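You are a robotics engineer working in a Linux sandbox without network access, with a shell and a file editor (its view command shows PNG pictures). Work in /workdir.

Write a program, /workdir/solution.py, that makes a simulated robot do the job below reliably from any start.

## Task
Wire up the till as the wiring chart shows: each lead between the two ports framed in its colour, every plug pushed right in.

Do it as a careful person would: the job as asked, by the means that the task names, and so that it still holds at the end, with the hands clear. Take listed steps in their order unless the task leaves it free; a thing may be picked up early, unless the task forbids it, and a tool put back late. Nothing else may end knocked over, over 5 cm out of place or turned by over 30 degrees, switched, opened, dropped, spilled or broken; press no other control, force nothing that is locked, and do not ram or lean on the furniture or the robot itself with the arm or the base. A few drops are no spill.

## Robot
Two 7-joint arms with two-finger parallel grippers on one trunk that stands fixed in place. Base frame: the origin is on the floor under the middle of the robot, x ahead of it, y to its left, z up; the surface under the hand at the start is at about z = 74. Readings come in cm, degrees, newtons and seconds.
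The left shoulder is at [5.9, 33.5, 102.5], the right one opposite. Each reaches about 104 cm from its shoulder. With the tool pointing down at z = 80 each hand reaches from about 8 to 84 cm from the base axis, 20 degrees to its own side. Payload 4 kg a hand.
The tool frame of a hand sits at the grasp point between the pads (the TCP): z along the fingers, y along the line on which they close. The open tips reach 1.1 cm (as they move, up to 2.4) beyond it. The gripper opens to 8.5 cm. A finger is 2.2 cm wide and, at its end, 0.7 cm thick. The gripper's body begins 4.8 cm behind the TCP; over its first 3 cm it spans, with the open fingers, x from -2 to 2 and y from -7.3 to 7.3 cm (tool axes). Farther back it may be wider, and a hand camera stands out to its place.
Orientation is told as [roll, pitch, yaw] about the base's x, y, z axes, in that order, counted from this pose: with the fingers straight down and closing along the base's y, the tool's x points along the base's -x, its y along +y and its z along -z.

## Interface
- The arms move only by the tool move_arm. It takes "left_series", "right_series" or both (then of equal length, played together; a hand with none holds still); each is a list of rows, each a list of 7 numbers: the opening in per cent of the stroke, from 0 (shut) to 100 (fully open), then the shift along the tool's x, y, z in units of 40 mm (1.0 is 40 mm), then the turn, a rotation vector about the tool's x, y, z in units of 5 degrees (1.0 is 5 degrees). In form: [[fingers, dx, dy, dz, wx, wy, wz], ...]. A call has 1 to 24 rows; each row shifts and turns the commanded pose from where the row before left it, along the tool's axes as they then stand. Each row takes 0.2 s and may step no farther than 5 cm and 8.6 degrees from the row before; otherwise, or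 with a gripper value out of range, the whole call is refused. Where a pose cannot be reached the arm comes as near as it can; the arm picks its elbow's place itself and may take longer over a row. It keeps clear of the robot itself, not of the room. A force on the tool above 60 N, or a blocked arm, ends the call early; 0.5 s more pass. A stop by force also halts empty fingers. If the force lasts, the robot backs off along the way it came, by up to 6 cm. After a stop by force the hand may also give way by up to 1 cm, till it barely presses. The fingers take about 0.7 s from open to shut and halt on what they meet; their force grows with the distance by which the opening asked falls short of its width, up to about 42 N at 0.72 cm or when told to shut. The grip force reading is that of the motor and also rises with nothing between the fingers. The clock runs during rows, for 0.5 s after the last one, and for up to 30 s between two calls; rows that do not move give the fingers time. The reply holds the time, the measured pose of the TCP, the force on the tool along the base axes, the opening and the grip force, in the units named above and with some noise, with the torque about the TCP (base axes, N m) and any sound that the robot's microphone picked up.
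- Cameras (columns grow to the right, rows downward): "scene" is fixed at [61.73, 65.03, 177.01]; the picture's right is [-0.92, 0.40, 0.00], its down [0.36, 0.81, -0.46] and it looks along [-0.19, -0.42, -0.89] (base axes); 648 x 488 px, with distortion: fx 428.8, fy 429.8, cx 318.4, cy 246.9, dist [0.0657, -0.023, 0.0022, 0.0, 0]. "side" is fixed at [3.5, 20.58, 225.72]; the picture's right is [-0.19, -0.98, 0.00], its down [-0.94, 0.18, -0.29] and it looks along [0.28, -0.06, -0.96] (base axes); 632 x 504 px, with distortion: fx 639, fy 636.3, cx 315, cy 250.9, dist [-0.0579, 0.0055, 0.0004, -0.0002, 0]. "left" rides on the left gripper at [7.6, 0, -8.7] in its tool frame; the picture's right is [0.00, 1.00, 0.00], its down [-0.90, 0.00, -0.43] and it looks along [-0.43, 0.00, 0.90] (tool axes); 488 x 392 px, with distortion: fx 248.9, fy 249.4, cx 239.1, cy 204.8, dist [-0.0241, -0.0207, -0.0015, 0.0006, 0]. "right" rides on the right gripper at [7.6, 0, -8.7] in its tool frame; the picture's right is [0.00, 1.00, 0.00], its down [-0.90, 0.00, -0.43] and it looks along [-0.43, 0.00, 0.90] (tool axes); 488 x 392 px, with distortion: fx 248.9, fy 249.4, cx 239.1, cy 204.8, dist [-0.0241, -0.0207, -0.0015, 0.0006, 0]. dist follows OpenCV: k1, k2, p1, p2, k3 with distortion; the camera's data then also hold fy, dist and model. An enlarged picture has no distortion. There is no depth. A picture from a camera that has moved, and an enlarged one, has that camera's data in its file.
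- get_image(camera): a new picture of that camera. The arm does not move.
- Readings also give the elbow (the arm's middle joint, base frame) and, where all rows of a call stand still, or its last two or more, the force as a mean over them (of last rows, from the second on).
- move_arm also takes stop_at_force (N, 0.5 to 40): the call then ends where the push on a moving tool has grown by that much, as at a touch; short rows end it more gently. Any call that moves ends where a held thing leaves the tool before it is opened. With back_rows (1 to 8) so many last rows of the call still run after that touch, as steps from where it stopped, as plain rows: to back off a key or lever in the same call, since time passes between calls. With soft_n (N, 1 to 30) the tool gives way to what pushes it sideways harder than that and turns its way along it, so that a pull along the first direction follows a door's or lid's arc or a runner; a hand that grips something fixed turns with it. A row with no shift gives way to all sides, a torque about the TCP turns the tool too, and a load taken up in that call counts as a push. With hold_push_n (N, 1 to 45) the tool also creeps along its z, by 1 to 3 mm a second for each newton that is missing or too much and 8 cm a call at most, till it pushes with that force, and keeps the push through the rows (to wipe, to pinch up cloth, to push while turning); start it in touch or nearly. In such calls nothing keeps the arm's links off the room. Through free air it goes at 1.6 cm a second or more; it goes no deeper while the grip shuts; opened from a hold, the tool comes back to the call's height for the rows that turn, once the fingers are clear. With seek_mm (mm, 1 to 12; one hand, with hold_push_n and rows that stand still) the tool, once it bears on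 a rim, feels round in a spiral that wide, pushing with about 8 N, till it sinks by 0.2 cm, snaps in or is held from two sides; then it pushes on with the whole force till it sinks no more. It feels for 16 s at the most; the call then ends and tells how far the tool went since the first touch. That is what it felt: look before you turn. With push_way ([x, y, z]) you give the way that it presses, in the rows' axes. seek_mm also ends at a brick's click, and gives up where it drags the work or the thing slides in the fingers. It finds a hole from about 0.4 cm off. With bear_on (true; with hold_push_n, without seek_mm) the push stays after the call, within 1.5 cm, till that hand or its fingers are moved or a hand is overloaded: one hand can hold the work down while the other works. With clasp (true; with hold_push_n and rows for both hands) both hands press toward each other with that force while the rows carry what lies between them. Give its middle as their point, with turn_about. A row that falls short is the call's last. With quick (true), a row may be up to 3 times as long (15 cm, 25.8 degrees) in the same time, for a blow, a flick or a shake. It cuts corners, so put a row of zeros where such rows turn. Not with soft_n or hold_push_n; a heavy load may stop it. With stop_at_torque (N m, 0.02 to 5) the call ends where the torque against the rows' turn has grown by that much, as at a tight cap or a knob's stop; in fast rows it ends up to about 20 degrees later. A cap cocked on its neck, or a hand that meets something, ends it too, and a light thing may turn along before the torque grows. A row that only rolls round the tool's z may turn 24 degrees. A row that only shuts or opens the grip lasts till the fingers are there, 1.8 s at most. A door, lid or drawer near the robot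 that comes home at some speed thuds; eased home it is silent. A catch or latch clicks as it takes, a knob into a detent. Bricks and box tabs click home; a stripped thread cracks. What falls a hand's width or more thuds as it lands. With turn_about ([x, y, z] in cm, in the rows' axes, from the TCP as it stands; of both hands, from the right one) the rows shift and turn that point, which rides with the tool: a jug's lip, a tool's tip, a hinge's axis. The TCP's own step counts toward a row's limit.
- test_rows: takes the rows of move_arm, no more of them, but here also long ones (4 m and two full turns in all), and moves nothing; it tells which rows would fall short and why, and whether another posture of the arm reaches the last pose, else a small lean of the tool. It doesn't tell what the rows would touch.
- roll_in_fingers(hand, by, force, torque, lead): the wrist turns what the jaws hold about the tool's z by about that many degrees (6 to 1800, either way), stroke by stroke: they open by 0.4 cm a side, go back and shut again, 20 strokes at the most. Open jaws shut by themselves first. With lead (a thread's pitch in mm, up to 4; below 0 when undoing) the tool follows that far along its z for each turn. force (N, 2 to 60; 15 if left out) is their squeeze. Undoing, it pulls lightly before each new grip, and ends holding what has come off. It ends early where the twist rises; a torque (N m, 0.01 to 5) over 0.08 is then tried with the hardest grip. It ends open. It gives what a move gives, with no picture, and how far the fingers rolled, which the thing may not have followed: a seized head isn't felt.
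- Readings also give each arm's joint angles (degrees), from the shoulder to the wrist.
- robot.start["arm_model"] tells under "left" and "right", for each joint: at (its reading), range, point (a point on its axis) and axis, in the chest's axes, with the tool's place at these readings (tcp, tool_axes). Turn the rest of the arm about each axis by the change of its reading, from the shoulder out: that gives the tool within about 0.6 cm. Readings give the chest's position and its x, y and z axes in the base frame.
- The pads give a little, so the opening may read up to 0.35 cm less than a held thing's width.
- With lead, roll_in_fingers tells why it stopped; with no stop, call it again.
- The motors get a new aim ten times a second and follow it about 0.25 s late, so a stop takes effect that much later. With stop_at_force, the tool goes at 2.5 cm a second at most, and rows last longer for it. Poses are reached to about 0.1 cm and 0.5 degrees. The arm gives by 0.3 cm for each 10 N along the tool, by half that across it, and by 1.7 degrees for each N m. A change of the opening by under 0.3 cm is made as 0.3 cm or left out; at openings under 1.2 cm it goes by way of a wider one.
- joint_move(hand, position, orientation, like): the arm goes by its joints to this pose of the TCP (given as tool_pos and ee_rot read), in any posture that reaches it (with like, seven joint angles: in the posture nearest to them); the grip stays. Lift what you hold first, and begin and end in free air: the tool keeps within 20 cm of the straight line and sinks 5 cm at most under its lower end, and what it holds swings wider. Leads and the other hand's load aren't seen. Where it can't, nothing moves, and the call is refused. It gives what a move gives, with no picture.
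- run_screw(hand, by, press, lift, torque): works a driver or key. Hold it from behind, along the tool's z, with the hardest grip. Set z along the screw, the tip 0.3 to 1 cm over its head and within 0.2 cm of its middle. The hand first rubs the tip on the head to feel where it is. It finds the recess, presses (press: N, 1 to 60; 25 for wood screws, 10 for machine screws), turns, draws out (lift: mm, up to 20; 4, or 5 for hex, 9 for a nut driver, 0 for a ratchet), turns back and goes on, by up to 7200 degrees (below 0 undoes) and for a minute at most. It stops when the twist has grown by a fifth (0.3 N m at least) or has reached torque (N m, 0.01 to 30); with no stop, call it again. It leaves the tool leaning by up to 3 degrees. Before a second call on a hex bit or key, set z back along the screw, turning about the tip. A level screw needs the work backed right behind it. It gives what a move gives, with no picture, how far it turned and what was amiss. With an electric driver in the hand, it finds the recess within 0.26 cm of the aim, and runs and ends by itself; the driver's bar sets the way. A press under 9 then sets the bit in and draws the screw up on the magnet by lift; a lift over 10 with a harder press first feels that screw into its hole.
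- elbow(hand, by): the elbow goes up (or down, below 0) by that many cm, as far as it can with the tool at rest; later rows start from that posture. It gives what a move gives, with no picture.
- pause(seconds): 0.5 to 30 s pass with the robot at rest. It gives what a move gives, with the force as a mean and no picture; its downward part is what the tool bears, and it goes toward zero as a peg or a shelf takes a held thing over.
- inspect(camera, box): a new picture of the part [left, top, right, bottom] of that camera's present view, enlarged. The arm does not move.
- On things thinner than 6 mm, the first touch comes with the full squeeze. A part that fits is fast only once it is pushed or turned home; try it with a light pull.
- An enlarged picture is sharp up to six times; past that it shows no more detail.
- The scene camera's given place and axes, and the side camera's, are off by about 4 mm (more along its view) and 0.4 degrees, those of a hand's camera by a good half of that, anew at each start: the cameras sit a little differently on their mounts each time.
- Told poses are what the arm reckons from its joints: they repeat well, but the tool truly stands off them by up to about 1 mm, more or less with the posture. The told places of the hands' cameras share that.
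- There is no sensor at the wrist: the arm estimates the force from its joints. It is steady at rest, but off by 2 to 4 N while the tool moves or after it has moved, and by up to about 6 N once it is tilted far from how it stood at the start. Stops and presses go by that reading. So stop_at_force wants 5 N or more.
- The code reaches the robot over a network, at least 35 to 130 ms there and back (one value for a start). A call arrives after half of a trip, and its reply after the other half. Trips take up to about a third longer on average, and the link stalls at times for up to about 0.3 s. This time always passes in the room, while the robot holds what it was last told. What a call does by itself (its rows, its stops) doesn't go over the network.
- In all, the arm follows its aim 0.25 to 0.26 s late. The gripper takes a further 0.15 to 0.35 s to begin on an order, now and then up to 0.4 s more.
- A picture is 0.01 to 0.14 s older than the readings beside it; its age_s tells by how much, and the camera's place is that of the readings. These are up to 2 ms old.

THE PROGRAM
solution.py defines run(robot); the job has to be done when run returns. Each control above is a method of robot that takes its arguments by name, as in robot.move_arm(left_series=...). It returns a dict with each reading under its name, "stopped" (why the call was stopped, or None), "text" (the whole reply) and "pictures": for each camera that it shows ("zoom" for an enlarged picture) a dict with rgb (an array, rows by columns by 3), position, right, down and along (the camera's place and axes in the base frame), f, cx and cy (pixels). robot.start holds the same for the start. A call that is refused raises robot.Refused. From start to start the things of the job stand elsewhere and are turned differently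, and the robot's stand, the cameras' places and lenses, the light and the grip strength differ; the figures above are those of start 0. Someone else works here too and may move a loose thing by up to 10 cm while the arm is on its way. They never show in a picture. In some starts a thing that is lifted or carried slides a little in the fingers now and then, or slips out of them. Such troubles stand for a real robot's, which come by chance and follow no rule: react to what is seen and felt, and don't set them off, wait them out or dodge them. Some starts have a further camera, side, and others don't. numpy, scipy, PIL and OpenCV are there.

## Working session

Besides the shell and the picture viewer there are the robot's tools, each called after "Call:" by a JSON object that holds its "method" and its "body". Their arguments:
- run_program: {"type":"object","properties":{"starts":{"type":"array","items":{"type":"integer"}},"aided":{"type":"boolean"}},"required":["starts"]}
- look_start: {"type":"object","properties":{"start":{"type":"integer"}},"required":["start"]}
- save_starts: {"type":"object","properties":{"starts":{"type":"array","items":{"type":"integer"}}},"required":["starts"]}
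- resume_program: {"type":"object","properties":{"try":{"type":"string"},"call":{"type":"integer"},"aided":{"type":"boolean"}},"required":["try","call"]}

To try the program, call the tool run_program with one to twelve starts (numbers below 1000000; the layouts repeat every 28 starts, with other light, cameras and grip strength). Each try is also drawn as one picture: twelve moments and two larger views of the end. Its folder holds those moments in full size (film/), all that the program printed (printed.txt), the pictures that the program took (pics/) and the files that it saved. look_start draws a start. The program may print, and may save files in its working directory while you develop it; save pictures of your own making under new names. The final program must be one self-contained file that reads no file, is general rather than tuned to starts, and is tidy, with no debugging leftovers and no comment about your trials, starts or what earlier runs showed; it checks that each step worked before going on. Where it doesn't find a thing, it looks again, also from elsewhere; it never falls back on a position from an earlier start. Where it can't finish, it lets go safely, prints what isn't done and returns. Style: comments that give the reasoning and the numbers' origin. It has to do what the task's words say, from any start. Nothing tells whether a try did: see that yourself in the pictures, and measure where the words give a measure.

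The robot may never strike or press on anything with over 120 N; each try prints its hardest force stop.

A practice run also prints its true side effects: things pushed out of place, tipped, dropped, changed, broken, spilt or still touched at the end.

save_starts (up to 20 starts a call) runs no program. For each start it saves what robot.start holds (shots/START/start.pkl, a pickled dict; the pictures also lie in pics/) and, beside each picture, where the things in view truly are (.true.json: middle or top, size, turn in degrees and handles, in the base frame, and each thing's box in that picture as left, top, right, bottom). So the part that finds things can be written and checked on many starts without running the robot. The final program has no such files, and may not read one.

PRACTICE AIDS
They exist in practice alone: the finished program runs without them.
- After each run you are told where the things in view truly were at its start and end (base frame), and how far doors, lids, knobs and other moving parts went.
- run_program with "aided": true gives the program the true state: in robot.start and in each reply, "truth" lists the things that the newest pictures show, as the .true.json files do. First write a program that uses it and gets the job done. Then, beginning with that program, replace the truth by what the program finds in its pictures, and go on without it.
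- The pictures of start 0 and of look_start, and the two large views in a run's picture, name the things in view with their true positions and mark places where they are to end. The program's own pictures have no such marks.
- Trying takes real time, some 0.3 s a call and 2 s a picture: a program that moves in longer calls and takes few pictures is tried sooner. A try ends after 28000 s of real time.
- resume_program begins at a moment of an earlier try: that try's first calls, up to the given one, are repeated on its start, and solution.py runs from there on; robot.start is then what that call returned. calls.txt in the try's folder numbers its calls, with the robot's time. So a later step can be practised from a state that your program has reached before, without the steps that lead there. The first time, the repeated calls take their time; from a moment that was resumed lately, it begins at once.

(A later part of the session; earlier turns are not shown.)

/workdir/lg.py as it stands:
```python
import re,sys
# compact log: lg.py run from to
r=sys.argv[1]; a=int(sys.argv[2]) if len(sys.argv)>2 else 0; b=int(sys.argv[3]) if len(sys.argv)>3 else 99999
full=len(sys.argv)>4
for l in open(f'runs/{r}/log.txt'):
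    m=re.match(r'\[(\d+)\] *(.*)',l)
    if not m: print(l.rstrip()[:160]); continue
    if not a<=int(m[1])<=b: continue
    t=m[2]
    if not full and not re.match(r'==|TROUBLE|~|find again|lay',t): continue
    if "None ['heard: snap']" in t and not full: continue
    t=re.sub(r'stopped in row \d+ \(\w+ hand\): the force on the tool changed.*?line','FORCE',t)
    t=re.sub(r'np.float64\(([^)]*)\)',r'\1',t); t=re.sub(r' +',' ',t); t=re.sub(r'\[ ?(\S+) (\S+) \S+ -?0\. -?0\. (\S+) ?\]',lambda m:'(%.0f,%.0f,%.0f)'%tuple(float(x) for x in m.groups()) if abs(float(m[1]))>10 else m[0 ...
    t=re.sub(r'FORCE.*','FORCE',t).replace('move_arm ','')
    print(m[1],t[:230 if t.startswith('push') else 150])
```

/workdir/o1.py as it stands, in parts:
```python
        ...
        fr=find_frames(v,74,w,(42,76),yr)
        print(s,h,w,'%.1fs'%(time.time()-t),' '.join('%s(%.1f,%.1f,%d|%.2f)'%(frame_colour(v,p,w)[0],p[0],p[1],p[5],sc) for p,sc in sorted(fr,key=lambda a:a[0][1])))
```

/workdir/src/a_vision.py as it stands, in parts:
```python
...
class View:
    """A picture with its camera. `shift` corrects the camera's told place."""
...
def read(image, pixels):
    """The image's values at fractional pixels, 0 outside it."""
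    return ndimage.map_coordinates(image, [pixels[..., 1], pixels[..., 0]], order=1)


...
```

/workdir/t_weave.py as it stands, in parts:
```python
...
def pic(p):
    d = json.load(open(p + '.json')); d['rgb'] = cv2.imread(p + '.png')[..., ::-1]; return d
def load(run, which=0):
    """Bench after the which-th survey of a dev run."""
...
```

View /workdir/view/a.png

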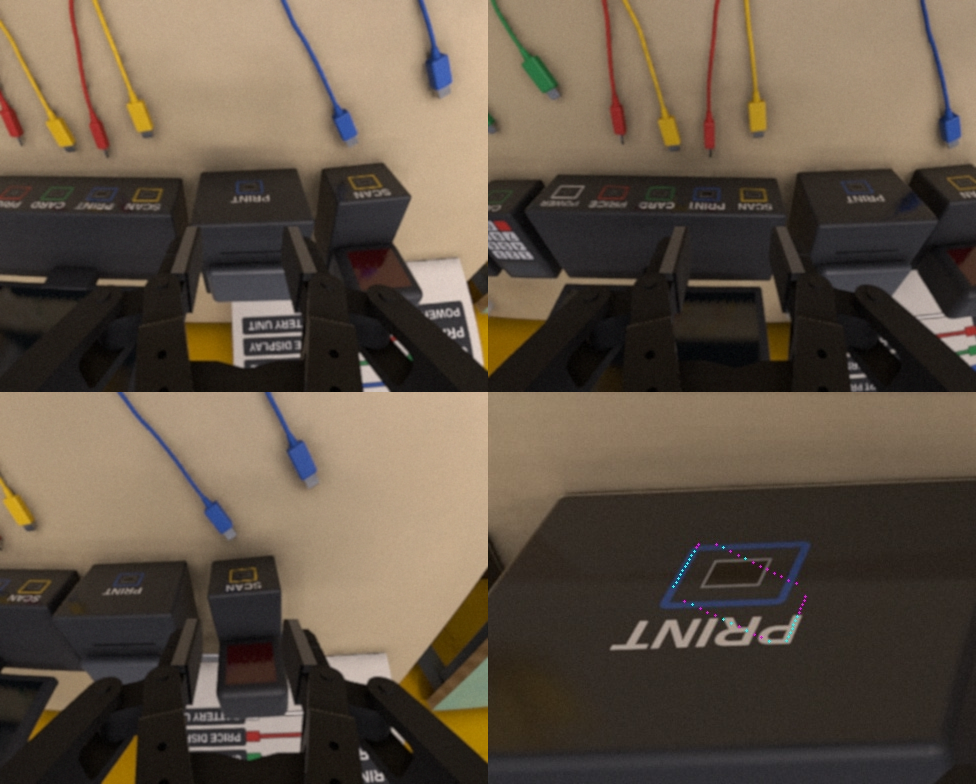

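```bash
cd /workdir; ls; wc -l src/*.py; grep -n "def find_frames" -A75 src/a_vision.py
```

```text
__pycache__
an.py
build.sh
dragstat.py
drift.py
ed.py
exp.sh
exps
final.sh
jawset.py
kin.py
lg.py
lib0.py
log.txt
lp.py
meas.py
meas2.py
meas3.py
mkheld.py
mont.py
ms.py
o1.py
o2.py
o3.py
o4.py
o5.py
o6.py
o7.py
ortho.py
p1.py
p2.py
p3.py
p4.py
p5.py
pics
pk.py
ps.py
ps2.py
r1.py
runs
sh.py
shots
solution.py
solution_v2a.py
src
src_v1
src_v2
src_v3a
src_v3b
src_v3c
src_v3d
src_v3e
src_v3f
start0
sv.py
svs.py
t1.py
t10.py
t11.py
t12.py
t2.py
t3.py
t4.py
t5.py
t6.py
t7.py
t8.py
t9.py
t_j2.py
t_jaws.py
t_w2.py
t_weave.py
undef.py
v1.py
view
   711 src/a_vision.py
   194 src/b_hand.py
   371 src/c_bench.py
   719 src/d_job.py
    93 src/z_dev.py
  2088 total
319:def find_frames(view, table, white, x_range, y_range):
320-    """Rough poses and scores of the port frames in a region, the clearest first.
321-
322-    All ports are at one height, so a frame is tried at each place on that level, at several
323-    turns. Its score is that of its weakest side, which lettering and keys can't fake.
324-    """
325-    value = view.rgb.max(-1) / white.max()
326-    x, y = np.meshgrid(np.arange(*x_range, 0.15), np.arange(*y_range, 0.1), indexing='ij')
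327-    places = np.stack([x, y, 0 * x + table + PORT_HEIGHT], -1)
328-    pixels = view.project(places)
329-    # A frame stands on a dark face, and the lightest pixel near its middle is on its line.
330-    dark = read(cv2.blur(value, (9, 9)), pixels) < 0.55
331-    best, turn = np.zeros(x.shape), np.zeros(x.shape)
332-    for strip in np.array_split(np.arange(x.shape[1]), max(1, x.shape[1] // 60)):
333-        where = np.zeros(x.shape, bool)
334-        where[:, strip] = (dark & view.shows(pixels, 5))[:, strip]
335-        if not where.any():
336-            continue
337-        middle = places[where].mean(0)
338-        response = ridge(value, view.scale(middle))
339-        for yaw in range(-40, 41, 8):
340-            if edge_on(view, np.r_[middle, 0, 0, yaw]):
341-                continue
342-            match = line_match(view, response, np.r_[middle, 0, 0, yaw], rectangle(*FRAME, 4), places[where] - middle)
343-            score = np.sqrt(match).reshape(-1, 4, 4).mean(2).min(1)
344-            turn[where] = np.where(score > best[where], yaw, turn[where])
345-            best[where] = np.maximum(score, best[where])
346-    # Frames are 3 cm wide, so two of them are never nearer than that.
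347-    tops = (best == ndimage.maximum_filter(best, (41, 55))) & (best > 0.08)
348-    order = np.argsort(-best[tops])
349-    return [(np.r_[place, 0, 0, yaw], score) for place, yaw, score
350-            in zip(places[tops][order], turn[tops][order], best[tops][order])]
351-
352-
353-def fit_port(view, pose, kind, slack, part=1.0, search=(0.6, 0.5)):
354-    """A port's exact pose from an enlarged picture, and the share of its lines that was seen.
355-
356-    `part` below 1 uses the socket and only the middle of the frame's top and bottom, which is
357-    what shows between the fingers. Without a kind, the frame alone is used.
358-    """
359-    points, tangents = rectangle(*FRAME, 12)
360-    if part < 1:
361-        points, tangents = points[:24] * [1, part, 1], tangents[:24]
362-    if kind:
363-        points, tangents = (np.concatenate(pair) for pair in zip((points, tangents), socket_line(kind)))
364-    value = view.rgb.max(-1)
365-    value = value / (np.median(read(value, view.project(placed(pose, points)))) + 30)
366-    response = ridge(value, view.scale(pose[:3]))
367-    depth, side = np.meshgrid(np.arange(-search[0], search[0], 0.06), np.arange(-search[1], search[1], 0.04))
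368-    shifts = np.stack([depth.ravel(), side.ravel(), 0 * side.ravel()], 1) @ turned(*pose[3:]).T
369-    match = np.sqrt(line_match(view, response, pose, (points, tangents), shifts)).mean(1)
370-    start = pose + np.r_[shifts[match.argmax()], 0, 0, 0]
371-
372-    pose, seen = fit(view, start, slack, lambda p: (points, across(view, p, points, tangents), np.zeros(len(points))),
373-                     peaks(response, 0.04), (0.25, 0.12, 0.08))
374-    return pose, 0.0 if edge_on(view, pose) else seen.mean()
375-
376-
377-# ---------------------------------------------------------------- fingers
378-
379-CHECK_OPENING = 50   # per cent, at which the fingers serve as a target for the camera
380-PAD = 1.1            # half a finger's width
381-TIP_FLAT = 0.88      # half the width of its end, between the rounded corners
382-TIP_AT_CHECK = 2.33  # of the finger tips beyond the TCP at that opening
383-
384-
385-def camera_error(view, tool, gap):
386-    """How far a hand's camera sits from its told place, in the tool's axes, or None.
387-
388-    The fingers are where the joints say, so whatever shift puts their outline on the picture is
389-    the camera's. Their inner faces and tips stand dark against the table.
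390-    """
391-    t = np.linspace(0, 1, 10)[:, None]
392-    points, tangents = [], []
393-    for side in (1, -1):
394-        y = side * gap / 2
```

```bash
cd /workdir; grep -n "def ports_near" -A75 src/d_job.py; cat final.sh build.sh
```

```text
101:    def ports_near(self, hand, x, y, half_width, known):
102-        """The ports that show round (x, y) from 30 cm off, but for the `known` ones: colour and pose of each."""
103-        self.make_room(hand, y)
104-        self.travel(hand, Tool.at([max(x - 9.5, 41), y, hand.table + 20.5], -15, 0))
105-        view = hand.look()
106-        found, tried = [], 0
107-        for pose, _ in find_frames(view, hand.table, hand.white, (x - 9, x + 7), (y - half_width, y + half_width)):
108-            # The keys and the top edges of the devices line up behind the ports, and score less.
109-            if any(abs(pose[1] - port.pose[1]) < 3.5 for port in known + found):
110-                continue
111-            view = hand.zoom(pose[:3], 5)
112-            pose, share = fit_port(view, pose, None, (1, 1, 0.5, 0, 0, 10), search=(0.9, 0.6))
113-            colour = frame_colour(view, pose, hand.white)
114-            note('port', colour, pose, share, view=view)
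115-            if share > 0.75 and sum(port.colour == colour for port in known + found) < 2:
116-                found.append(Port(colour, pose, pose))
117-            tried += 1
118-            if tried == 8 or len(known + found) == 2 * len(KINDS):
119-                break
120-        return found
121-
122-    def find_ports(self):
123-        """Look along the row of devices, and again from other places till all ten ports are known."""
124-        bench = self.bench
125-        for ahead, out in ((0, 24), (0, 10), (0, 38), (7, 24), (-7, 24), (7, 10), (-7, 10), (7, 38), (-7, 38)):
126-            for hand in self.hands:
127-                if len(bench.ports) < 2 * len(KINDS):
128-                    with suppress(Trouble):
129-                        bench.ports += self.ports_near(hand, bench.face + ahead, hand.side * out - 2, 26, bench.ports)
130-        bench.ports.sort(key=lambda port: port.pose[1])
131-        if bench.ports:
132-            bench.face, _, height = np.median([port.pose[:3] for port in bench.ports], axis=0)
133-            bench.middle = (bench.ports[0].pose[1] + bench.ports[-1].pose[1]) / 2
134-            for hand in self.hands:
135-                hand.table = height - PORT_HEIGHT
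136-        note('table', self.hands[0].table, 'face', bench.face, bench.middle)
137-
138-    def find_again(self, port):
139-        """Look for a port whose device has moved: by its frame or, where a plug hides that, by the plug."""
140-        mate, port.lost = self.bench.mate(port), False
141-        for ahead, aside in ((0, 0), (0, 7), (0, -7), (-8, 0)):
142-            guess = port.pose + [ahead, aside, 0, 0, 0, 0]
143-            hand = self.hands_for(guess[1])[0]
144-            near = self.ports_near(hand, *guess[:2], 13, [mate])
145-            found = [other.pose for other in near if other.colour == port.colour]
146-            if not found:
147-                plugs = standing_plugs(hand.sight(backed(guess, 3)[:3], 1.5), port.colour, hand.white, guess, 12)
148-                found = [pose for pose in plugs if abs(pose[1] - mate.pose[1]) > 3.5]
149-            note('find again', port.colour, found)
150-            if found:
151-                self.bench.port_moved(port, level(found[0], port.pose[2]))
152-                return
153-        port.tries += 4
154-        mate.tries += 4
155-        raise Trouble(f'a {port.colour} port is not to be found')
156-
157-    def gauge_table(self, hand):
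158-        """Take the table's height from a port seen as closely as when plugging in.
159-
160-        A frame's size gives its distance to about 0.03 cm from there, and to 0.2 cm from afar.
161-        """
162-        ports = sorted(self.bench.ports, key=lambda port: abs(port.pose[1] - self.bench.middle - hand.side * 14))
163-        for port in ports[:3]:
164-            kind = KINDS[port.colour]
165-            self.make_room(hand, port.pose[1])
166-            self.travel(hand, grip_pose(backed(port.pose, STAND_OFF + 1, 1.5), kind))
167-            view = hand.zoom(port.pose[:3], 4)
168-            pose, share = fit_port(view, port.pose, kind, (1, 1, 1, 0, 0, 3))
169-            note('gauge', hand.name, pose, share, view=view)
170-            if share > 0.8:
171-                hand.table = pose[2] - PORT_HEIGHT
172-                return
173-
174-    # ------------------------------------------------------------ finding the plugs
175-
176-    def plugs_in(self, hand, sight, places, colour):
#!/bin/sh
# The final file: the sources without the development lines.
cd /workdir
cat src/a_vision.py src/b_hand.py src/c_bench.py src/d_job.py | grep -vE '^\s*(note|note_survey|save_state)\(|# dev$' > solution.py
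python -m py_compile solution.py; wc -l solution.py
awk 'length > 120 {print FILENAME": "FNR": "length}' solution.py
cd /workdir; cat src/a_vision.py src/b_hand.py src/c_bench.py src/d_job.py src/z_dev.py > solution.py; python -m py_compile solution.py; wc -l solution.py
```

```bash
cd /workdir; sed -n 1,318p src/a_vision.py
```

```text
"""Wire up the till: five leads, ten plugs, each into a port framed in its colour.

Lengths are in cm, angles in degrees and forces in N; places are in the base frame.
"""
from contextlib import suppress
from dataclasses import dataclass
from itertools import permutations, product

import cv2
import numpy as np
from scipy import ndimage
from scipy.spatial.transform import Rotation

# ---------------------------------------------------------------- the things


@dataclass(frozen=True)
class Kind:
    """A lead's plug and the socket that takes it."""
    width: float    # of the plug's body, as it lies
    height: float
    tip: float      # length of the metal part
    socket: tuple   # half width and half height of the grey line round the socket
    round: bool


# Sizes of the parts, measured in enlarged pictures.
KINDS = {
    'white': Kind(1.3, 1.3, 1.0, (0.355, 0.355), True),
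    'red': Kind(1.2, 1.2, 1.4, (0.255, 0.255), True),
    'green': Kind(1.8, 1.1, 0.9, (0.69, 0.315), False),
    'blue': Kind(1.7, 1.4, 1.3, (0.68, 0.49), False),
    'yellow': Kind(1.8, 1.1, 0.9, (0.69, 0.315), False),
}
BODY = 3.2          # length of every plug's body
ROUNDING = 0.2      # radius of its edges
SLEEVE = 1.0        # length of the cone between body and cord
FRAME = (1.4, 1.1)  # half width and half height of a port's frame, to the middle of the line
PORT_HEIGHT = 4.0   # of every socket's middle over the table
PORT_PITCH = 5.5    # between the till's ports
UP = np.array([0.0, 0.0, 1.0])


def turned(roll, pitch, yaw):
    return Rotation.from_euler('xyz', [roll, pitch, yaw], degrees=True).as_matrix()


def heading(yaw):
    return np.array([np.cos(np.radians(yaw)), np.sin(np.radians(yaw)), 0.0])


def wrapped(angle):
    return (angle + 180.0) % 360.0 - 180.0


def yaw_of(way):
    return np.degrees(np.arctan2(way[1], way[0]))


def backed(pose, by, up=0.0):
    """The pose drawn back along its own heading, and raised."""
    return pose + np.r_[up * UP - by * heading(pose[5]), 0, 0, 0]


def placed(pose, points):
    """Points of a thing in the base frame; a pose is [x, y, z, roll, pitch, yaw]."""
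    return np.asarray(points) @ turned(*pose[3:]).T + pose[:3]


# ---------------------------------------------------------------- pictures


class View:
    """A picture with its camera. `shift` corrects the camera's told place."""

    def __init__(self, picture, shift=0.0):
        self.rgb = np.asarray(picture['rgb'], np.float32)
        self.origin = np.asarray(picture['position'], float) + shift
        self.axes = np.array([picture['right'], picture['down'], picture['along']], float)
        self.focal = np.array([picture['f'], picture.get('fy', picture['f'])], float)
        self.centre = np.array([picture['cx'], picture['cy']], float)
        self.dist = picture.get('dist')

    def project(self, points):
        """Pixels of points; those behind the camera or far aside get -1000."""
        local = (np.asarray(points) - self.origin) @ self.axes.T
        depth = np.maximum(local[..., 2], 1e-3)
        x, y = local[..., 0] / depth, local[..., 1] / depth
        r2 = x * x + y * y
        if self.dist is not None:
            k1, k2, p1, p2 = self.dist[:4]
            gain = 1 + k1 * r2 + k2 * r2 * r2
            x, y = (x * gain + 2 * p1 * x * y + p2 * (r2 + 2 * x * x),
                    y * gain + 2 * p2 * x * y + p1 * (r2 + 2 * y * y))
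        pixels = np.stack([x, y], -1) * self.focal + self.centre
        # The lens model folds back on itself well outside the picture's corners.
        return np.where((r2 < 2.5)[..., None], pixels, -1000.0)

    def scale(self, points):
        """Pixels to the cm at these points."""
        return self.focal[0] / ((np.asarray(points) - self.origin) @ self.axes[2])

    def shows(self, pixels, margin=1):
        rows, columns = self.rgb.shape[:2]
        u, v = pixels[..., 0], pixels[..., 1]
        return (u >= margin) & (u < columns - 1 - margin) & (v >= margin) & (v < rows - 1 - margin)


def read(image, pixels):
    """The image's values at fractional pixels, 0 outside it."""
    return ndimage.map_coordinates(image, [pixels[..., 1], pixels[..., 0]], order=1)


def fit(view, pose, slack, outline, locate, reaches):
    """Move a thing's pose till its outline lies on what the picture shows.

    outline(pose) gives points of the thing, the way across the line at each (in the picture)
    and how far out from the point the line lies. locate(pixels, ways, scales, reach) tells by
    how many pixels the line is really off, or nan. `slack` tells how far each of the pose's six
    numbers is likely to be off; 0 holds it. Returns the pose and, for each point, whether it
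    was found within 0.04 cm of its place.
    """
    prior, slack = np.array(pose, float), np.asarray(slack, float)
    pose, free = prior.copy(), np.flatnonzero(slack)
    for reach in reaches:
        points, ways, radii = outline(pose)
        scales = view.scale(placed(pose, points))
        pixels = view.project(placed(pose, points)) + ways * (radii * scales)[:, None]
        offsets = locate(pixels, ways, scales, reach)
        found = np.isfinite(offsets) & view.shows(pixels, 2)
        seen = (pixels * ways).sum(1) + np.where(found, offsets, 0.0)

        def misses(trial):
            there = placed(trial, points)
            return (seen - (view.project(there) * ways).sum(1)) / scales - radii * view.scale(there) / scales

        for step in range(8):
            miss = misses(pose)
            slope = np.stack([(miss - misses(pose + 1e-3 * np.eye(6)[i])) / 1e-3 for i in free], 1)
            # Cauchy weights, narrowed step by step, so that stray edges lose their say.
            width = max(0.02, reach * 0.6 ** step)
            weight = found / (1 + (miss / width) ** 2) / 0.04 ** 2
            pull = slack[free] ** -2.0
            pose[free] += np.linalg.solve(slope.T @ (slope * weight[:, None]) + np.diag(pull),
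                                          slope.T @ (weight * miss) + pull * (prior - pose)[free])
    return pose, found & (np.abs(misses(pose)) < 0.04)


def across(view, pose, points, tangents):
    """Unit vectors in the picture, square to the lines through these points."""
    run = view.project(placed(pose, points + 0.01 * tangents)) - view.project(placed(pose, points))
    return run[:, ::-1] * [1, -1] / (np.linalg.norm(run, axis=1, keepdims=True) + 1e-9)


def peaks(response, least):
    """A `locate` for fit(): the middle of the strongest response(pixels, ways, scales) in reach."""
    def locate(pixels, ways, scales, reach):
        ticks = np.arange(-reach - 0.15, reach + 0.151, 0.01)
        steps = ticks * scales[:, None]
        profile = response(pixels[:, None] + steps[..., None] * ways[:, None], ways[:, None], scales[:, None])
        best = np.where(np.abs(ticks) <= reach, profile, -np.inf).argmax(1)[:, None]
        top = np.take_along_axis(profile, best, 1)
        over = profile - top / 2
        dips = np.cumsum(over <= 0, 1)
        hump = np.maximum(over, 0) * (dips == np.take_along_axis(dips, best, 1)) + 1e-12
        return np.where(top[:, 0] > least, (hump * steps).sum(1) / hump.sum(1), np.nan)
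    return locate


def falling(image):
    """Response to an edge where the image falls, going outward."""
    smooth = cv2.GaussianBlur(image, (0, 0), 1.0)
    return lambda pixels, ways, scales: read(smooth, pixels - ways) - read(smooth, pixels + ways)


def ridge(image, scale):
    """Response to a light line up to 0.2 cm wide: how far it stands over both its sides."""
    smooth = cv2.GaussianBlur(image, (0, 0), max(0.5, 0.045 * scale))

    def response(pixels, ways, scales):
        aside = ways * np.maximum(0.17 * scales, 2.0)[..., None]
        left, middle, right = (read(smooth, pixels + k * aside) for k in (-1, 0, 1))
        return middle - np.maximum(left, right)
    return response


# ---------------------------------------------------------------- colours


def table_colour(view, table):
    """The table's colour in this picture: most of what lies short of the devices is table."""
    x, y = np.meshgrid(np.arange(-4.0, 14.0, 0.5), np.arange(-20.0, 20.0, 0.5))
    pixels = view.project(np.stack([x + view.origin[0], y + view.origin[1], 0 * x + table], -1))
    u, v = pixels[view.shows(pixels)].astype(int).T
    colours = view.rgb[v, u]
    return np.median(colours[colours[:, 1] > 0.6 * np.percentile(colours[:, 1], 80)], axis=0)


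def tints(rgb, white):
    """Red and blue over green, as logarithms, against a reference colour.

    Taking them against the table's colour cancels the camera's colour cast and exposure.
    The 8 keeps the grain of dark pixels from passing for colour.
    """
    logs = np.log((rgb + 8.0) / (white + 8.0))
    return logs[..., 0] - logs[..., 1], logs[..., 2] - logs[..., 1]


def lead_colours(view, white):
    """For each lead, an image that is about 1 where a pixel has its colour and 0 elsewhere.

    Tints of the leads against the table (red, blue): white -0.08, 0.17; red 0.84, 0.13;
    green -0.91, -0.27; blue -0.48, 0.71; yellow 0.08, -1.0.
    """
    rgb = cv2.GaussianBlur(view.rgb, (0, 0), 0.8)
    # The lamp's sheen tints the table a third as much as the white lead, so each pixel is set
    # against the bare table around it; `white` stands in where there is none.
    bare = ((np.hypot(*tints(rgb, white)) < 0.11) & ((rgb / white).max(-1) > 0.55)).astype(np.float32)[..., None]
    white = (cv2.blur(rgb * bare, (61, 61)) + 0.02 * white) / (cv2.blur(bare, (61, 61))[..., None] + 0.02)
    red, blue = tints(rgb, white)
    light = (rgb / white).max(-1)
    scores = {
        'white': np.minimum((blue - 0.3 * red) / 0.19, (light - 0.45) / 0.4),
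        'red': red / 0.84,
        'green': (-red - 1.2 * np.maximum(blue, 0)) / 0.9,
        'blue': np.minimum(-red / 0.4, blue / 0.75),
        'yellow': -blue - 0.5 * np.maximum(-red, 0),
    }
    coloured = np.max([scores[c] for c in scores if c != 'white'], axis=0)
    scores['white'] = np.minimum(scores['white'], 2.0 - 4.0 * ndimage.maximum_filter(coloured, 3))
    return {colour: np.clip(score, 0, 1).astype(np.float32) for colour, score in scores.items()}


class Sight:
    """A hand's picture, sorted into the leads' colours."""

    def __init__(self, view, white):
        self.view, self.masks = view, lead_colours(view, white)

    def sees(self, points):
        """Whether points are in the picture and above the finger tips, which begin 4 degrees under its axis."""
        local = (points - self.view.origin) @ self.view.axes.T
        return self.view.shows(self.view.project(points), 3) & (local[..., 1] < 0.07 * local[..., 2])

    def amount(self, colours, points):
        """How strongly any of these colours shows at each point."""
        pixels = self.view.project(points)
        return np.max([read(self.masks[colour], pixels) for colour in colours], axis=0)


class Overview:
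    """Several sights, read as one."""

    def __init__(self, sights):
        self.sights = sights

    def sees(self, points):
        return np.any([sight.sees(points) for sight in self.sights], axis=0)

    def amount(self, colours, points):
        """As a Sight's, each point taken from the nearest camera that sees it."""
        ranges = np.array([np.where(sight.sees(points), np.linalg.norm(points - sight.view.origin, axis=-1), np.inf)
                           for sight in self.sights])
        amounts = np.array([sight.amount(colours, points) for sight in self.sights]) * np.isfinite(ranges)
        return np.take_along_axis(amounts, ranges.argmin(0)[None], 0)[0]


def other_than(colour):
    """The other leads' colours. A blue lead's blurred rim looks white, so there white is left out."""
    return [other for other in KINDS if other != colour and (colour, other) != ('blue', 'white')]


# ---------------------------------------------------------------- ports
# A port's pose: its middle on the device's face, with x pointing into the device.


def rectangle(half_width, half_height, count):
    """Points and tangents on the four sides, `count` to a side, corners left out."""
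    t = np.linspace(-0.75, 0.75, count)
    zero, one = 0 * t, 0 * t + 1
    points = [np.stack([zero, t * half_width, s * one * half_height], 1) for s in (1, -1)]
    points += [np.stack([zero, s * one * half_width, t * half_height], 1) for s in (1, -1)]
    return np.concatenate(points), np.repeat([[0.0, 1.0, 0.0], [0.0, 0.0, 1.0]], 2 * count, axis=0)


def socket_line(kind):
    if not kind.round:
        return rectangle(*kind.socket, 8)
    angle = np.linspace(0, 2 * np.pi, 32, endpoint=False)
    cos, sin = np.cos(angle), np.sin(angle)
    return kind.socket[0] * np.stack([0 * cos, cos, sin], 1), np.stack([0 * cos, -sin, cos], 1)


def edge_on(view, pose):
    """Whether a face is seen within 12 degrees of edge on, where any one line can pass for a frame."""
    line = pose[:3] - view.origin
    return line @ heading(pose[5]) < 0.2 * np.linalg.norm(line)


def line_match(view, response, pose, lines, shifts):
    """How well each point of the lines lies on a light line, for each shift of the pose."""
    points, tangents = lines
    there = placed(pose, points)
    ways = across(view, pose, points, tangents)
    return np.maximum(response(view.project(there + shifts[:, None]), ways, view.scale(there)), 0)


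def frame_colour(view, pose, white):
    """The colour of a frame, from what its line adds to the face around it."""
    def mean(grow):
        pixels = view.project(placed(pose, rectangle(FRAME[0] + grow, FRAME[1] + grow, 8)[0]))
        return np.median([read(view.rgb[..., c], pixels) for c in range(3)], axis=1)
    added = np.maximum(mean(0.0) - 0.7 * mean(-0.35), 0) / white
    typical = {'white': (1, 1.1, 1.3), 'red': (1, 0.15, 0.1), 'green': (0.2, 1, 0.45),
               'blue': (0.05, 0.3, 1), 'yellow': (1, 0.85, 0)}
    return max(typical, key=lambda c: added @ typical[c] / np.linalg.norm(typical[c]))
```

```bash
cd /workdir; cat t_weave.py | head -40; ls runs/043_start305 runs/043_start305/pics | head -100; python lg.py 043_start305 0 200 | head -80
```

```text
import json, cv2, numpy as np, os, re, glob, pickle, sys
from multiprocessing import Pool
exec(''.join(open('/workdir/src/' + f).read() for f in ('a_vision.py', 'b_hand.py', 'c_bench.py', 'd_job.py')))
note = lambda *a, **k: None
def pic(p):
    d = json.load(open(p + '.json')); d['rgb'] = cv2.imread(p + '.png')[..., ::-1]; return d
def load(run, which=0):
    """Bench after the which-th survey of a dev run."""
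    run = '/workdir/runs/' + run
    calls = [int(l.split()[0]) for l in open(run + '/calls.txt') if l.split()[-1] == 'inspect']
    zs = sorted(glob.glob(run + '/pics/*_zoom.png'), key=lambda p: int(os.path.basename(p).split('_')[0]))
    line = [l for l in open(run + '/log.txt') if ' survey ' in l][which]
    call, n = int(line[1:line.index(']')]), int(line.split()[2])
    z = [p for c, p in zip(calls, zs) if c <= call][-n:]
    st = pickle.load(open([s for s in sorted(glob.glob(run + '/state*.pkl')) if int(s[-8:-4]) < call][-1], 'rb'))
    job = Job.__new__(Job); job.hands = []
    for d, side in zip(st['hands'], (-1, 1)):
        h = Hand.__new__(Hand); vars(h).update(d); h.side = side; job.hands.append(h)
    job.bench = Bench(st['face']); job.bench.middle = st['middle']; job.bench.ports = [Port(**p) for p in st['ports']]
    pics = iter(z)
    def sight(h):
        def f(*a):
            try: return Sight(h.view(pic(next(pics)[:-4])), h.white)
            except StopIteration: raise Trouble()
        return f
    for h in job.hands: h.sight = sight(h)
    job.make_room = job.travel = job.lookout = lambda *a: None
    job.survey()
    return job.bench
note_survey = lambda b: None
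def cached(run, which=0):
    f = '/tmp/bench_%s_%d.pkl' % (run, which)
    if os.path.exists(f): return pickle.load(open(f, 'rb'))
    b = load(run, which); pickle.dump(b, open(f, 'wb')); return b
def cross(sight, p, q):
    a, b = p.cord[:, None, :2], q.cord[None, :, :2]
    if len(p.cord) < 2 or len(q.cord) < 2: return []
    u, v, w = np.diff(a, axis=0), np.diff(b, axis=1), b[:, :-1] - a[:-1]
    cr = lambda s, t: s[..., 0] * t[..., 1] - s[..., 1] * t[..., 0]
    d = cr(u, v) + 1e-12; s, t = cr(w, v) / d, cr(w, u) / d
runs/043_start305:
calls.txt
film
film.png
log.txt
n001.jpg
n002.jpg
n003.jpg
n004.jpg
n005.jpg
n006.jpg
n007.jpg
n008.jpg
n009.jpg
n010.jpg
n011.jpg
n012.jpg
n013.jpg
n014.jpg
n015.jpg
n016.jpg
n017.jpg
n018.jpg
n019.jpg
n020.jpg
n021.jpg
n022.jpg
n023.jpg
n024.jpg
n025.jpg
n026.jpg
n027.jpg
n028.jpg
n029.jpg
n030.jpg
n031.jpg
n032.jpg
n033.jpg
n034.jpg
n035.jpg
n036.jpg
n037.jpg
n038.jpg
n039.jpg
n040.jpg
n041.jpg
n042.jpg
n043.jpg
n044.jpg
n045.jpg
n046.jpg
n047.jpg
n048.jpg
n049.jpg
n050.jpg
n051.jpg
n052.jpg
n053.jpg
n054.jpg
n055.jpg
n056.jpg
n057.jpg
n058.jpg
n059.jpg
n060.jpg
n061.jpg
n062.jpg
n063.jpg
n064.jpg
n065.jpg
n066.jpg
n067.jpg
n068.jpg
n069.jpg
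n070.jpg
n071.jpg
n072.jpg
n073.jpg
n074.jpg
n075.jpg
n076.jpg
n077.jpg
n078.jpg
n079.jpg
n080.jpg
n081.jpg
n082.jpg
n083.jpg
n084.jpg
n085.jpg
n086.jpg
n087.jpg
n088.jpg
n089.jpg
n090.jpg
n091.jpg
n092.jpg
n093.jpg
n094.jpg
n095.jpg
99 == green ('right', -12.0, True) (44,-19,24) (51,-21,0) 
139 == white ('right', -12.0, True) (43,-42,-18) (51,-40,-0) 
182 == green ('right', -12.0, True) (40,-10,24) (51,0,-2) 
```

```bash
cd /workdir; head -60 runs/043_start305/log.txt | cut -c1-170; ls runs/043_start305/pics | head -60; ls runs/043_start305/*.pkl; sed -n 1,100p src/d_job.py
```

```text
[6] camera right [-0.37  0.09  0.24]  #1
[10] camera left [-0.16 -0.22 -0.08]  #2
[14] port white [ 50.78 -11.    78.04   0.     0.    -1.33] 1.00  #3
[15] port white [ 51.43 -39.83  78.     0.     0.    -0.15] 1.00  #4
[16] port red [50.89 -5.56 78.07  0.    0.   -1.39] 1.00  #5
[20] port yellow [51.1  11.06 78.05  0.    0.   -1.14] 1.00  #6
[21] port yellow [49.33 36.09 78.04  0.    0.    6.71] 1.00  #7
[22] port blue [50.93  5.62 78.09  0.    0.   -1.38] 1.00  #8
[26] port red [ 51.41 -30.09  78.03   0.     0.    -0.17] 1.00  #9
[27] port green [ 52.44 -20.25  77.91   0.     0.    33.56] 0.46  #10
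[28] port green [51.08  0.06 77.95  0.    0.   -1.63] 1.00  #11
[34] port white [ 51.42 -14.29  78.11   0.     0.    14.44] 0.48  #12
[50] port green [ 51.38 -20.53  78.11   0.     0.     0.  ] 1.00  #13
[84] port blue [ 50.63  23.01  77.97   0.     0.   -37.09] 0.50  #14
[84] table 74.04 face 51.08 -1.87 
[88] gauge right [ 51.38 -20.5   77.97   0.     0.    -0.37] 1.00  #15
[92] gauge left [51.22 11.02 77.89  0.    0.   -1.29] 1.00  #16
[98] survey 2 w(43,-42,-18|1.2|48) w(46,-32,-18|1.2|48) g(44,-19,24|1.0|47) g(40,-10,24|0.9|47) r(45,-4,-6|1.2|48) y(46,1,6|1.2|47) r(47,6,0|1.1|48) y(45,11,6|1.1|47) b(4
[98] costs w-42:1.2 w-32:3.2 r-4:26.3y r6:44.3y g-19:0.4 g-10:3.3 b38:30.9 y1:21.7 y11:3.7 
[99] == green ('right', -12.0, True) [ 43.84 -19.32  74.52   0.     0.    24.  ] [ 51.38 -20.53  78.11   0.     0.     0.  ] 
[104] close green [ 43.83 -19.45  74.52   0.     0.    20.62] 0.53 moved 0.13 3.38 [np.float64(0.0), np.float64(0.0), np.float64(0.0), np.float64(0.0)]  #18
[107] jaws green  #19
[110] grasp green 2.30 None gap 1.80 [1.2 1.7 0.9] off [ 0.02 -0.07  0.05] [-0.07  0.07 -0.01] covered 0.000  #20
[115] dip -0.09 0.77 
[115] held 1.80 slid [-0.01 -0.02 -0.  ]   #21
[115] gap port [-0.06  0.05  0.    0.    0.   -0.09] 1.00  #22
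[123]    ~ move_arm None ['heard: snap'] 
[123] push -0.69/3,-0,0(-0.02 -0.01 0) -0.48/5,1,1(-0.00 -0.01 0) -0.35/9,-1,3(0.02 -0.01 1) -0.25/12,-2,2(0.02 -0.02 1) 0.16/11,2,2(0.06 -0.02 1) heard: snap [0. 0. 0.] 
[132] seat port 1 [ 0.26 -0.02  0.    0.    0.    0.08] 0.79  #23
[132] seat plug [ 0.1   0.02  0.    0.    0.   -0.03] 0.92  #24
[138] survey 2 w(43,-42,-18|1.2|48) w(46,-32,-18|1.2|48) g(40,-10,24|0.9|48) r(45,-4,-6|1.2|48) y(46,1,6|1.2|47) r(47,6,0|1.1|48) y(45,11,6|1.1|47) b(50,37,32|0.0|48) b(4
[138] costs w-42:1.2 w-32:3.2 r-4:9.8 r6:38.3y g-10:2.2 b37:30.9 y1:21.7 y11:5.2r 
[139] == white ('right', -12.0, True) [ 43.   -41.92  74.62   0.     0.   -18.  ] [ 51.43 -39.83  78.     0.     0.    -0.15] 
[144] close white [ 42.85 -41.87  74.62   0.     0.   -17.03] 0.71 moved 0.16 0.97 [np.float64(0.0), np.float64(0.0), np.float64(0.0), np.float64(0.0)]  #26
[147] jaws white  #27
[150] grasp white 2.30 None gap 1.33 [ 0.5 -0.5 -0.6] off [ 0.01 -0.01  0.04] [-0.15  0.01  0.  ] covered 0.000  #28
[155] dip 0.34 0.77 
[155] held 1.30 slid [ 0.04 -0.01  0.  ]   #29
[155] gap port [-0.07 -0.14  0.    0.    0.    0.21] 1.00  #30
[164]    ~ move_arm None ['heard: snap'] 
[164] push -0.76/3,-1,1(-0.04 0.04 0) -0.53/7,-0,2(0.00 0.00 0) -0.39/8,-1,2(-0.02 0.03 0) -0.29/12,-1,5(-0.00 0.01 0) -0.05/11,-2,3(-0.00 0.02 1) 0.14/14,1,4(0.01 0.02 1
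[173] seat port 1 [ 0.24 -0.02  0.    0.    0.   -0.07] 0.83  #31
[173] seat plug [0.01 0.04 0.   0.   0.   0.21] 0.90  #32
[179] survey 2 w(46,-32,-12|1.2|48) g(40,-10,24|0.9|48) r(45,-4,-6|1.2|48) y(46,1,6|1.2|47) r(47,6,0|1.1|48) y(45,11,6|1.1|47) b(50,37,30|0.0|48) b(40,43,36|1.1|48)  #33
[179] costs w-32:11.1 r-4:3.8 r6:21.8 g-10:2.2 b37:30.9 y1:38.2r y11:11.2r 
[182] == green ('right', -12.0, True) [ 40.24 -10.02  74.52   0.     0.    24.  ] [51.08  0.06 77.95  0.    0.   -1.63] 
[187] close green [ 40.22 -10.1   74.52   0.     0.    21.27] 0.43 moved 0.08 2.73 [np.float64(0.0), np.float64(0.0), np.float64(0.0), np.float64(0.0)]  #34
[190] jaws green  #35
[193] grasp green 2.30 None gap 1.80 [1.1 0.4 1.2] off [-0.02 -0.05  0.03] [-0.05  0.06 -0.  ] covered 0.000  #36
[198] dip 0.34 0.73 
[198] held 1.80 slid [-0.01 -0.02  0.  ]   #37
[198] gap port [-0.22  0.04  0.    0.    0.    0.5 ] 1.00  #38
[209]    ~ move_arm None ['heard: snap'] 
[209] push -0.70/6,1,-1(0.02 -0.01 -0) -0.59/7,-1,-0(0.05 -0.03 0) -0.45/10,1,1(0.05 0.02 0) -0.27/13,0,2(0.09 -0.00 0) -0.01/14,-0,2(0.09 -0.00 0) heard: snap [0. 0. 0.]
[218] seat port 0 [ 0.14  0.01  0.    0.    0.   -0.27] 0.79  #39
[218] seat plug [0.08 0.02 0.   0.   0.   0.31] 0.91  #40
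[224] survey 2 w(46,-32,-12|1.2|48) r(45,-4,-6|1.2|48) y(46,1,6|1.2|47) r(47,6,0|1.1|48) y(45,11,6|1.1|47) b(49,37,36|0.0|48) b(40,43,36|1.1|48)  #41
[224] costs w-32:0.1 r-4:26.3gy r6:44.3gy b37:31.0 y1:22.2 y11:3.7 
[225] == white ('right', -12.0, True) [ 46.04 -32.15  74.62   0.     0.   -12.  ] [ 50.73 -10.89  77.97   0.     0.    -1.4 ] 
[230] close white [ 45.91 -32.17  74.62   0.     0.   -10.65] 0.75 moved 0.13 1.35 [np.float64(0.0), np.float64(0.0), np.float64(0.0), np.float64(0.0)]  #42
000_left.json
000_left.png
000_right.json
000_right.png
000_scene.json
000_scene.png
000_side.json
000_side.png
007_zoom.json
007_zoom.png
011_zoom.json
011_zoom.png
015_right.json
015_right.png
016_zoom.json
016_zoom.png
017_zoom.json
017_zoom.png
018_zoom.json
018_zoom.png
021_left.json
021_left.png
022_zoom.json
022_zoom.png
023_zoom.json
023_zoom.png
024_zoom.json
024_zoom.png
028_right.json
028_right.png
029_zoom.json
029_zoom.png
030_zoom.json
030_zoom.png
031_zoom.json
031_zoom.png
036_left.json
036_left.png
037_zoom.json
037_zoom.png
041_right.json
041_right.png
045_left.json
045_left.png
048_right.json
048_right.png
052_left.json
052_left.png
055_right.json
055_right.png
056_zoom.json
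056_zoom.png
060_left.json
060_left.png
063_right.json
063_right.png
069_left.json
069_left.png
075_right.json
075_right.png
runs/043_start305/state0092.pkl
runs/043_start305/state0132.pkl
runs/043_start305/state0173.pkl
runs/043_start305/state0218.pkl
runs/043_start305/state0262.pkl
runs/043_start305/state0312.pkl
runs/043_start305/state0369.pkl
runs/043_start305/state0422.pkl
runs/043_start305/state0465.pkl
runs/043_start305/state0523.pkl
runs/043_start305/state0560.pkl
runs/043_start305/state0618.pkl
runs/043_start305/state0651.pkl
runs/043_start305/state0694.pkl


# ---------------------------------------------------------------- the job

STAND_OFF = 3.5  # from here the socket shows between the fingers, just over the plug's tip
HOVER = 7.0      # over a grip; the fingers then clear what lies there, and it shows above their tips
TRAVEL = 15.0    # height of the TCP over the table at which the fingers clear the devices' fronts
ROCKS = (3, 3, 0, 0, -3, -3, -3, -3, 0, 3, 3, 0)  # steps of pitch for a stiff plug: nose down, up and back
MOST_TRIES = 14  # for one port
MOST_ROUNDS = 60


def first_guess_of_faces(hands):
    """The x at which the light table gives way to the dark devices, straight before each camera."""
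    edges = []
    for hand in hands:
        view = View(hand.lens)
        x, y = np.meshgrid(np.arange(40.0, 85.0, 0.5), view.origin[1] + np.arange(-8.0, 8.0))
        light = read(view.rgb[..., 0], view.project(np.stack([x, y, 0 * x + hand.table], -1)))
        dark = ndimage.maximum_filter1d(light, 5, axis=1) < 0.5 * hand.white[0]
        edges += [x[0, row.argmax()] - 1.0 for row in dark if row.any()]
    return float(np.median(edges)) if edges else 60.0


class Job:
    def __init__(self, robot):
        self.hands = [Hand(robot, 'right'), Hand(robot, 'left')]
        self.bench = Bench(first_guess_of_faces(self.hands))

    # ------------------------------------------------------------ getting about

    def hands_for(self, y):
        """Both hands, the one on this side first."""
        return self.hands if y < 0 else self.hands[::-1]

    def make_room(self, hand, *ys):
        """Keep the other hand 28 cm off these places, if it can get there: each is 15 cm wide, and the forearms splay.

        If it can't, the arms still keep clear of each other, and reaches() tells.
        """
        other = self.hands[1 - self.hands.index(hand)]
        y = max(ys, key=lambda y: y * other.side)
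        if (other.tool.place[1] - y) * other.side < 28:
            with suppress(Trouble):
                self.travel(other, self.lookout(other, np.clip(y + other.side * 30, -58, 58)))

    def path_to(self, hand, target):
        """Up, across and down, so that the fingers pass over everything."""
        if np.linalg.norm((target.place - hand.aim.place)[:2]) < 2.0 and np.linalg.norm(hand.aim.turn_to(target)) < 20:
            return [target]
        high = hand.table + TRAVEL
        return [tool.at_height(high) for tool in (hand.aim, target) if tool.place[2] < high] + [target]

    def travel(self, hand, target):
        """Bring an empty hand to a pose in free air, by way of its home posture if need be."""
        if not hand.reaches(*self.path_to(hand, target)):
            self.go_home(hand)
        path = self.path_to(hand, target)
        if target.place[2] < hand.table + TRAVEL:
            hand.move(*path[:-1])
            hand.feel(target)
        else:
            hand.move(*path, rest=1)
        # Summed rows drift by some 0.1 cm in 50 calls. Free of load, the tool is where it was told to be.
        hand.aim = hand.tool

    def go_home(self, hand):
        """The home pose is 30 cm over the table, higher than the till's screen."""
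        home = Tool.at([45, hand.side * 24, hand.table + 32], 0, 0)
        if hand.tool.place[2] < home.place[2] - 6:
            try:
                hand.move(hand.aim.at_height(home.place[2] - 4))
            except Trouble:
                if hand.tool.place[2] < hand.table + 20:
                    raise
        if not hand.swing(home, HOME_JOINTS):
            hand.move(home)

    def lookout(self, hand, y, ahead=0.0):
        """A pose from which the camera looks down on the whole depth of table before the devices."""
        middle = self.bench.face - TABLE_DEPTH / 2 + 1
        camera = np.array([np.clip(middle + ahead, 34, 52), y, hand.table + 44])
        # The part of the picture that the fingers leave free is centred 8 degrees off the tool's z.
        tool = Tool.at(camera, 8.0 - np.degrees(np.arctan2(middle - camera[0], 44)), 0)
        return tool.shifted(-tool.axes @ hand.mount)

    # ------------------------------------------------------------ finding the ports

    def check_camera(self, hand):
        """Measure where the camera really sits, with bare table behind the finger tips."""
        hand.open_to(STROKE * CHECK_OPENING / 100)
        for y, pitch in ((22, 15), (28, 20), (16, 25), (34, 10)):
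            self.travel(hand, Tool.at([max(self.bench.face - 14, 38), hand.side * y, hand.table + 18], pitch, 0))
            view = hand.zoom(hand.tool.place + 1.3 * hand.tool.axes[:, 2], 3)
            error = camera_error(view, view.tool.pose(), hand.gap)
            note('camera', hand.name, error, view=view)
            if error is not None:
                hand.mount_error = error
                return
```

```bash
cd /workdir; cat > t_fr.py <<'E'
from t_weave import *
import inspect as I
src=open('src/a_vision.py').read()
s=src[src.index('def find_frames'):src.index('def fit_port')]
exec(s.replace('best > 0.08','best > 0.02').replace('find_frames','ff'))
run='runs/043_start305'
st=pickle.load(open(run+'/state0092.pkl','rb'))
print([ {k:v for k,v in h.items() if k in('white','table','name')} for h in st['hands']])
for p in sorted(glob.glob(run+'/pics/0[0-9][0-9]_left.png')+glob.glob(run+'/pics/0[0-9][0-9]_right.png')):
    if '000' in p: continue
    d=pic(p[:-4]); v=View(d)
    h=[h for h in st['hands'] if h['name'] in p][0]
    y=v.origin[1]
    r=ff(v,74,h['white'],(42,58),(y-26,y+26))
    print(os.path.basename(p), np.round(v.origin), ' '.join('(%.1f,%.1f,%d|%.2f)'%(a[0],a[1],a[5],b) for a,b in r[:9]))
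E
python t_fr.py
```

```text
[{'table': np.float64(73.97095334868573), 'white': array([145., 132., 113.], dtype=float32)}, {'table': np.float64(73.88523003316708), 'white': array([165., 142., 117.], dtype=float32)}]Traceback (most recent call last):
  File "/workdir/t_fr.py", line 12, in <module>
    h=[h for h in st['hands'] if h['name'] in p][0]
                                 ~^^^^^^^^
KeyError: 'name'
```

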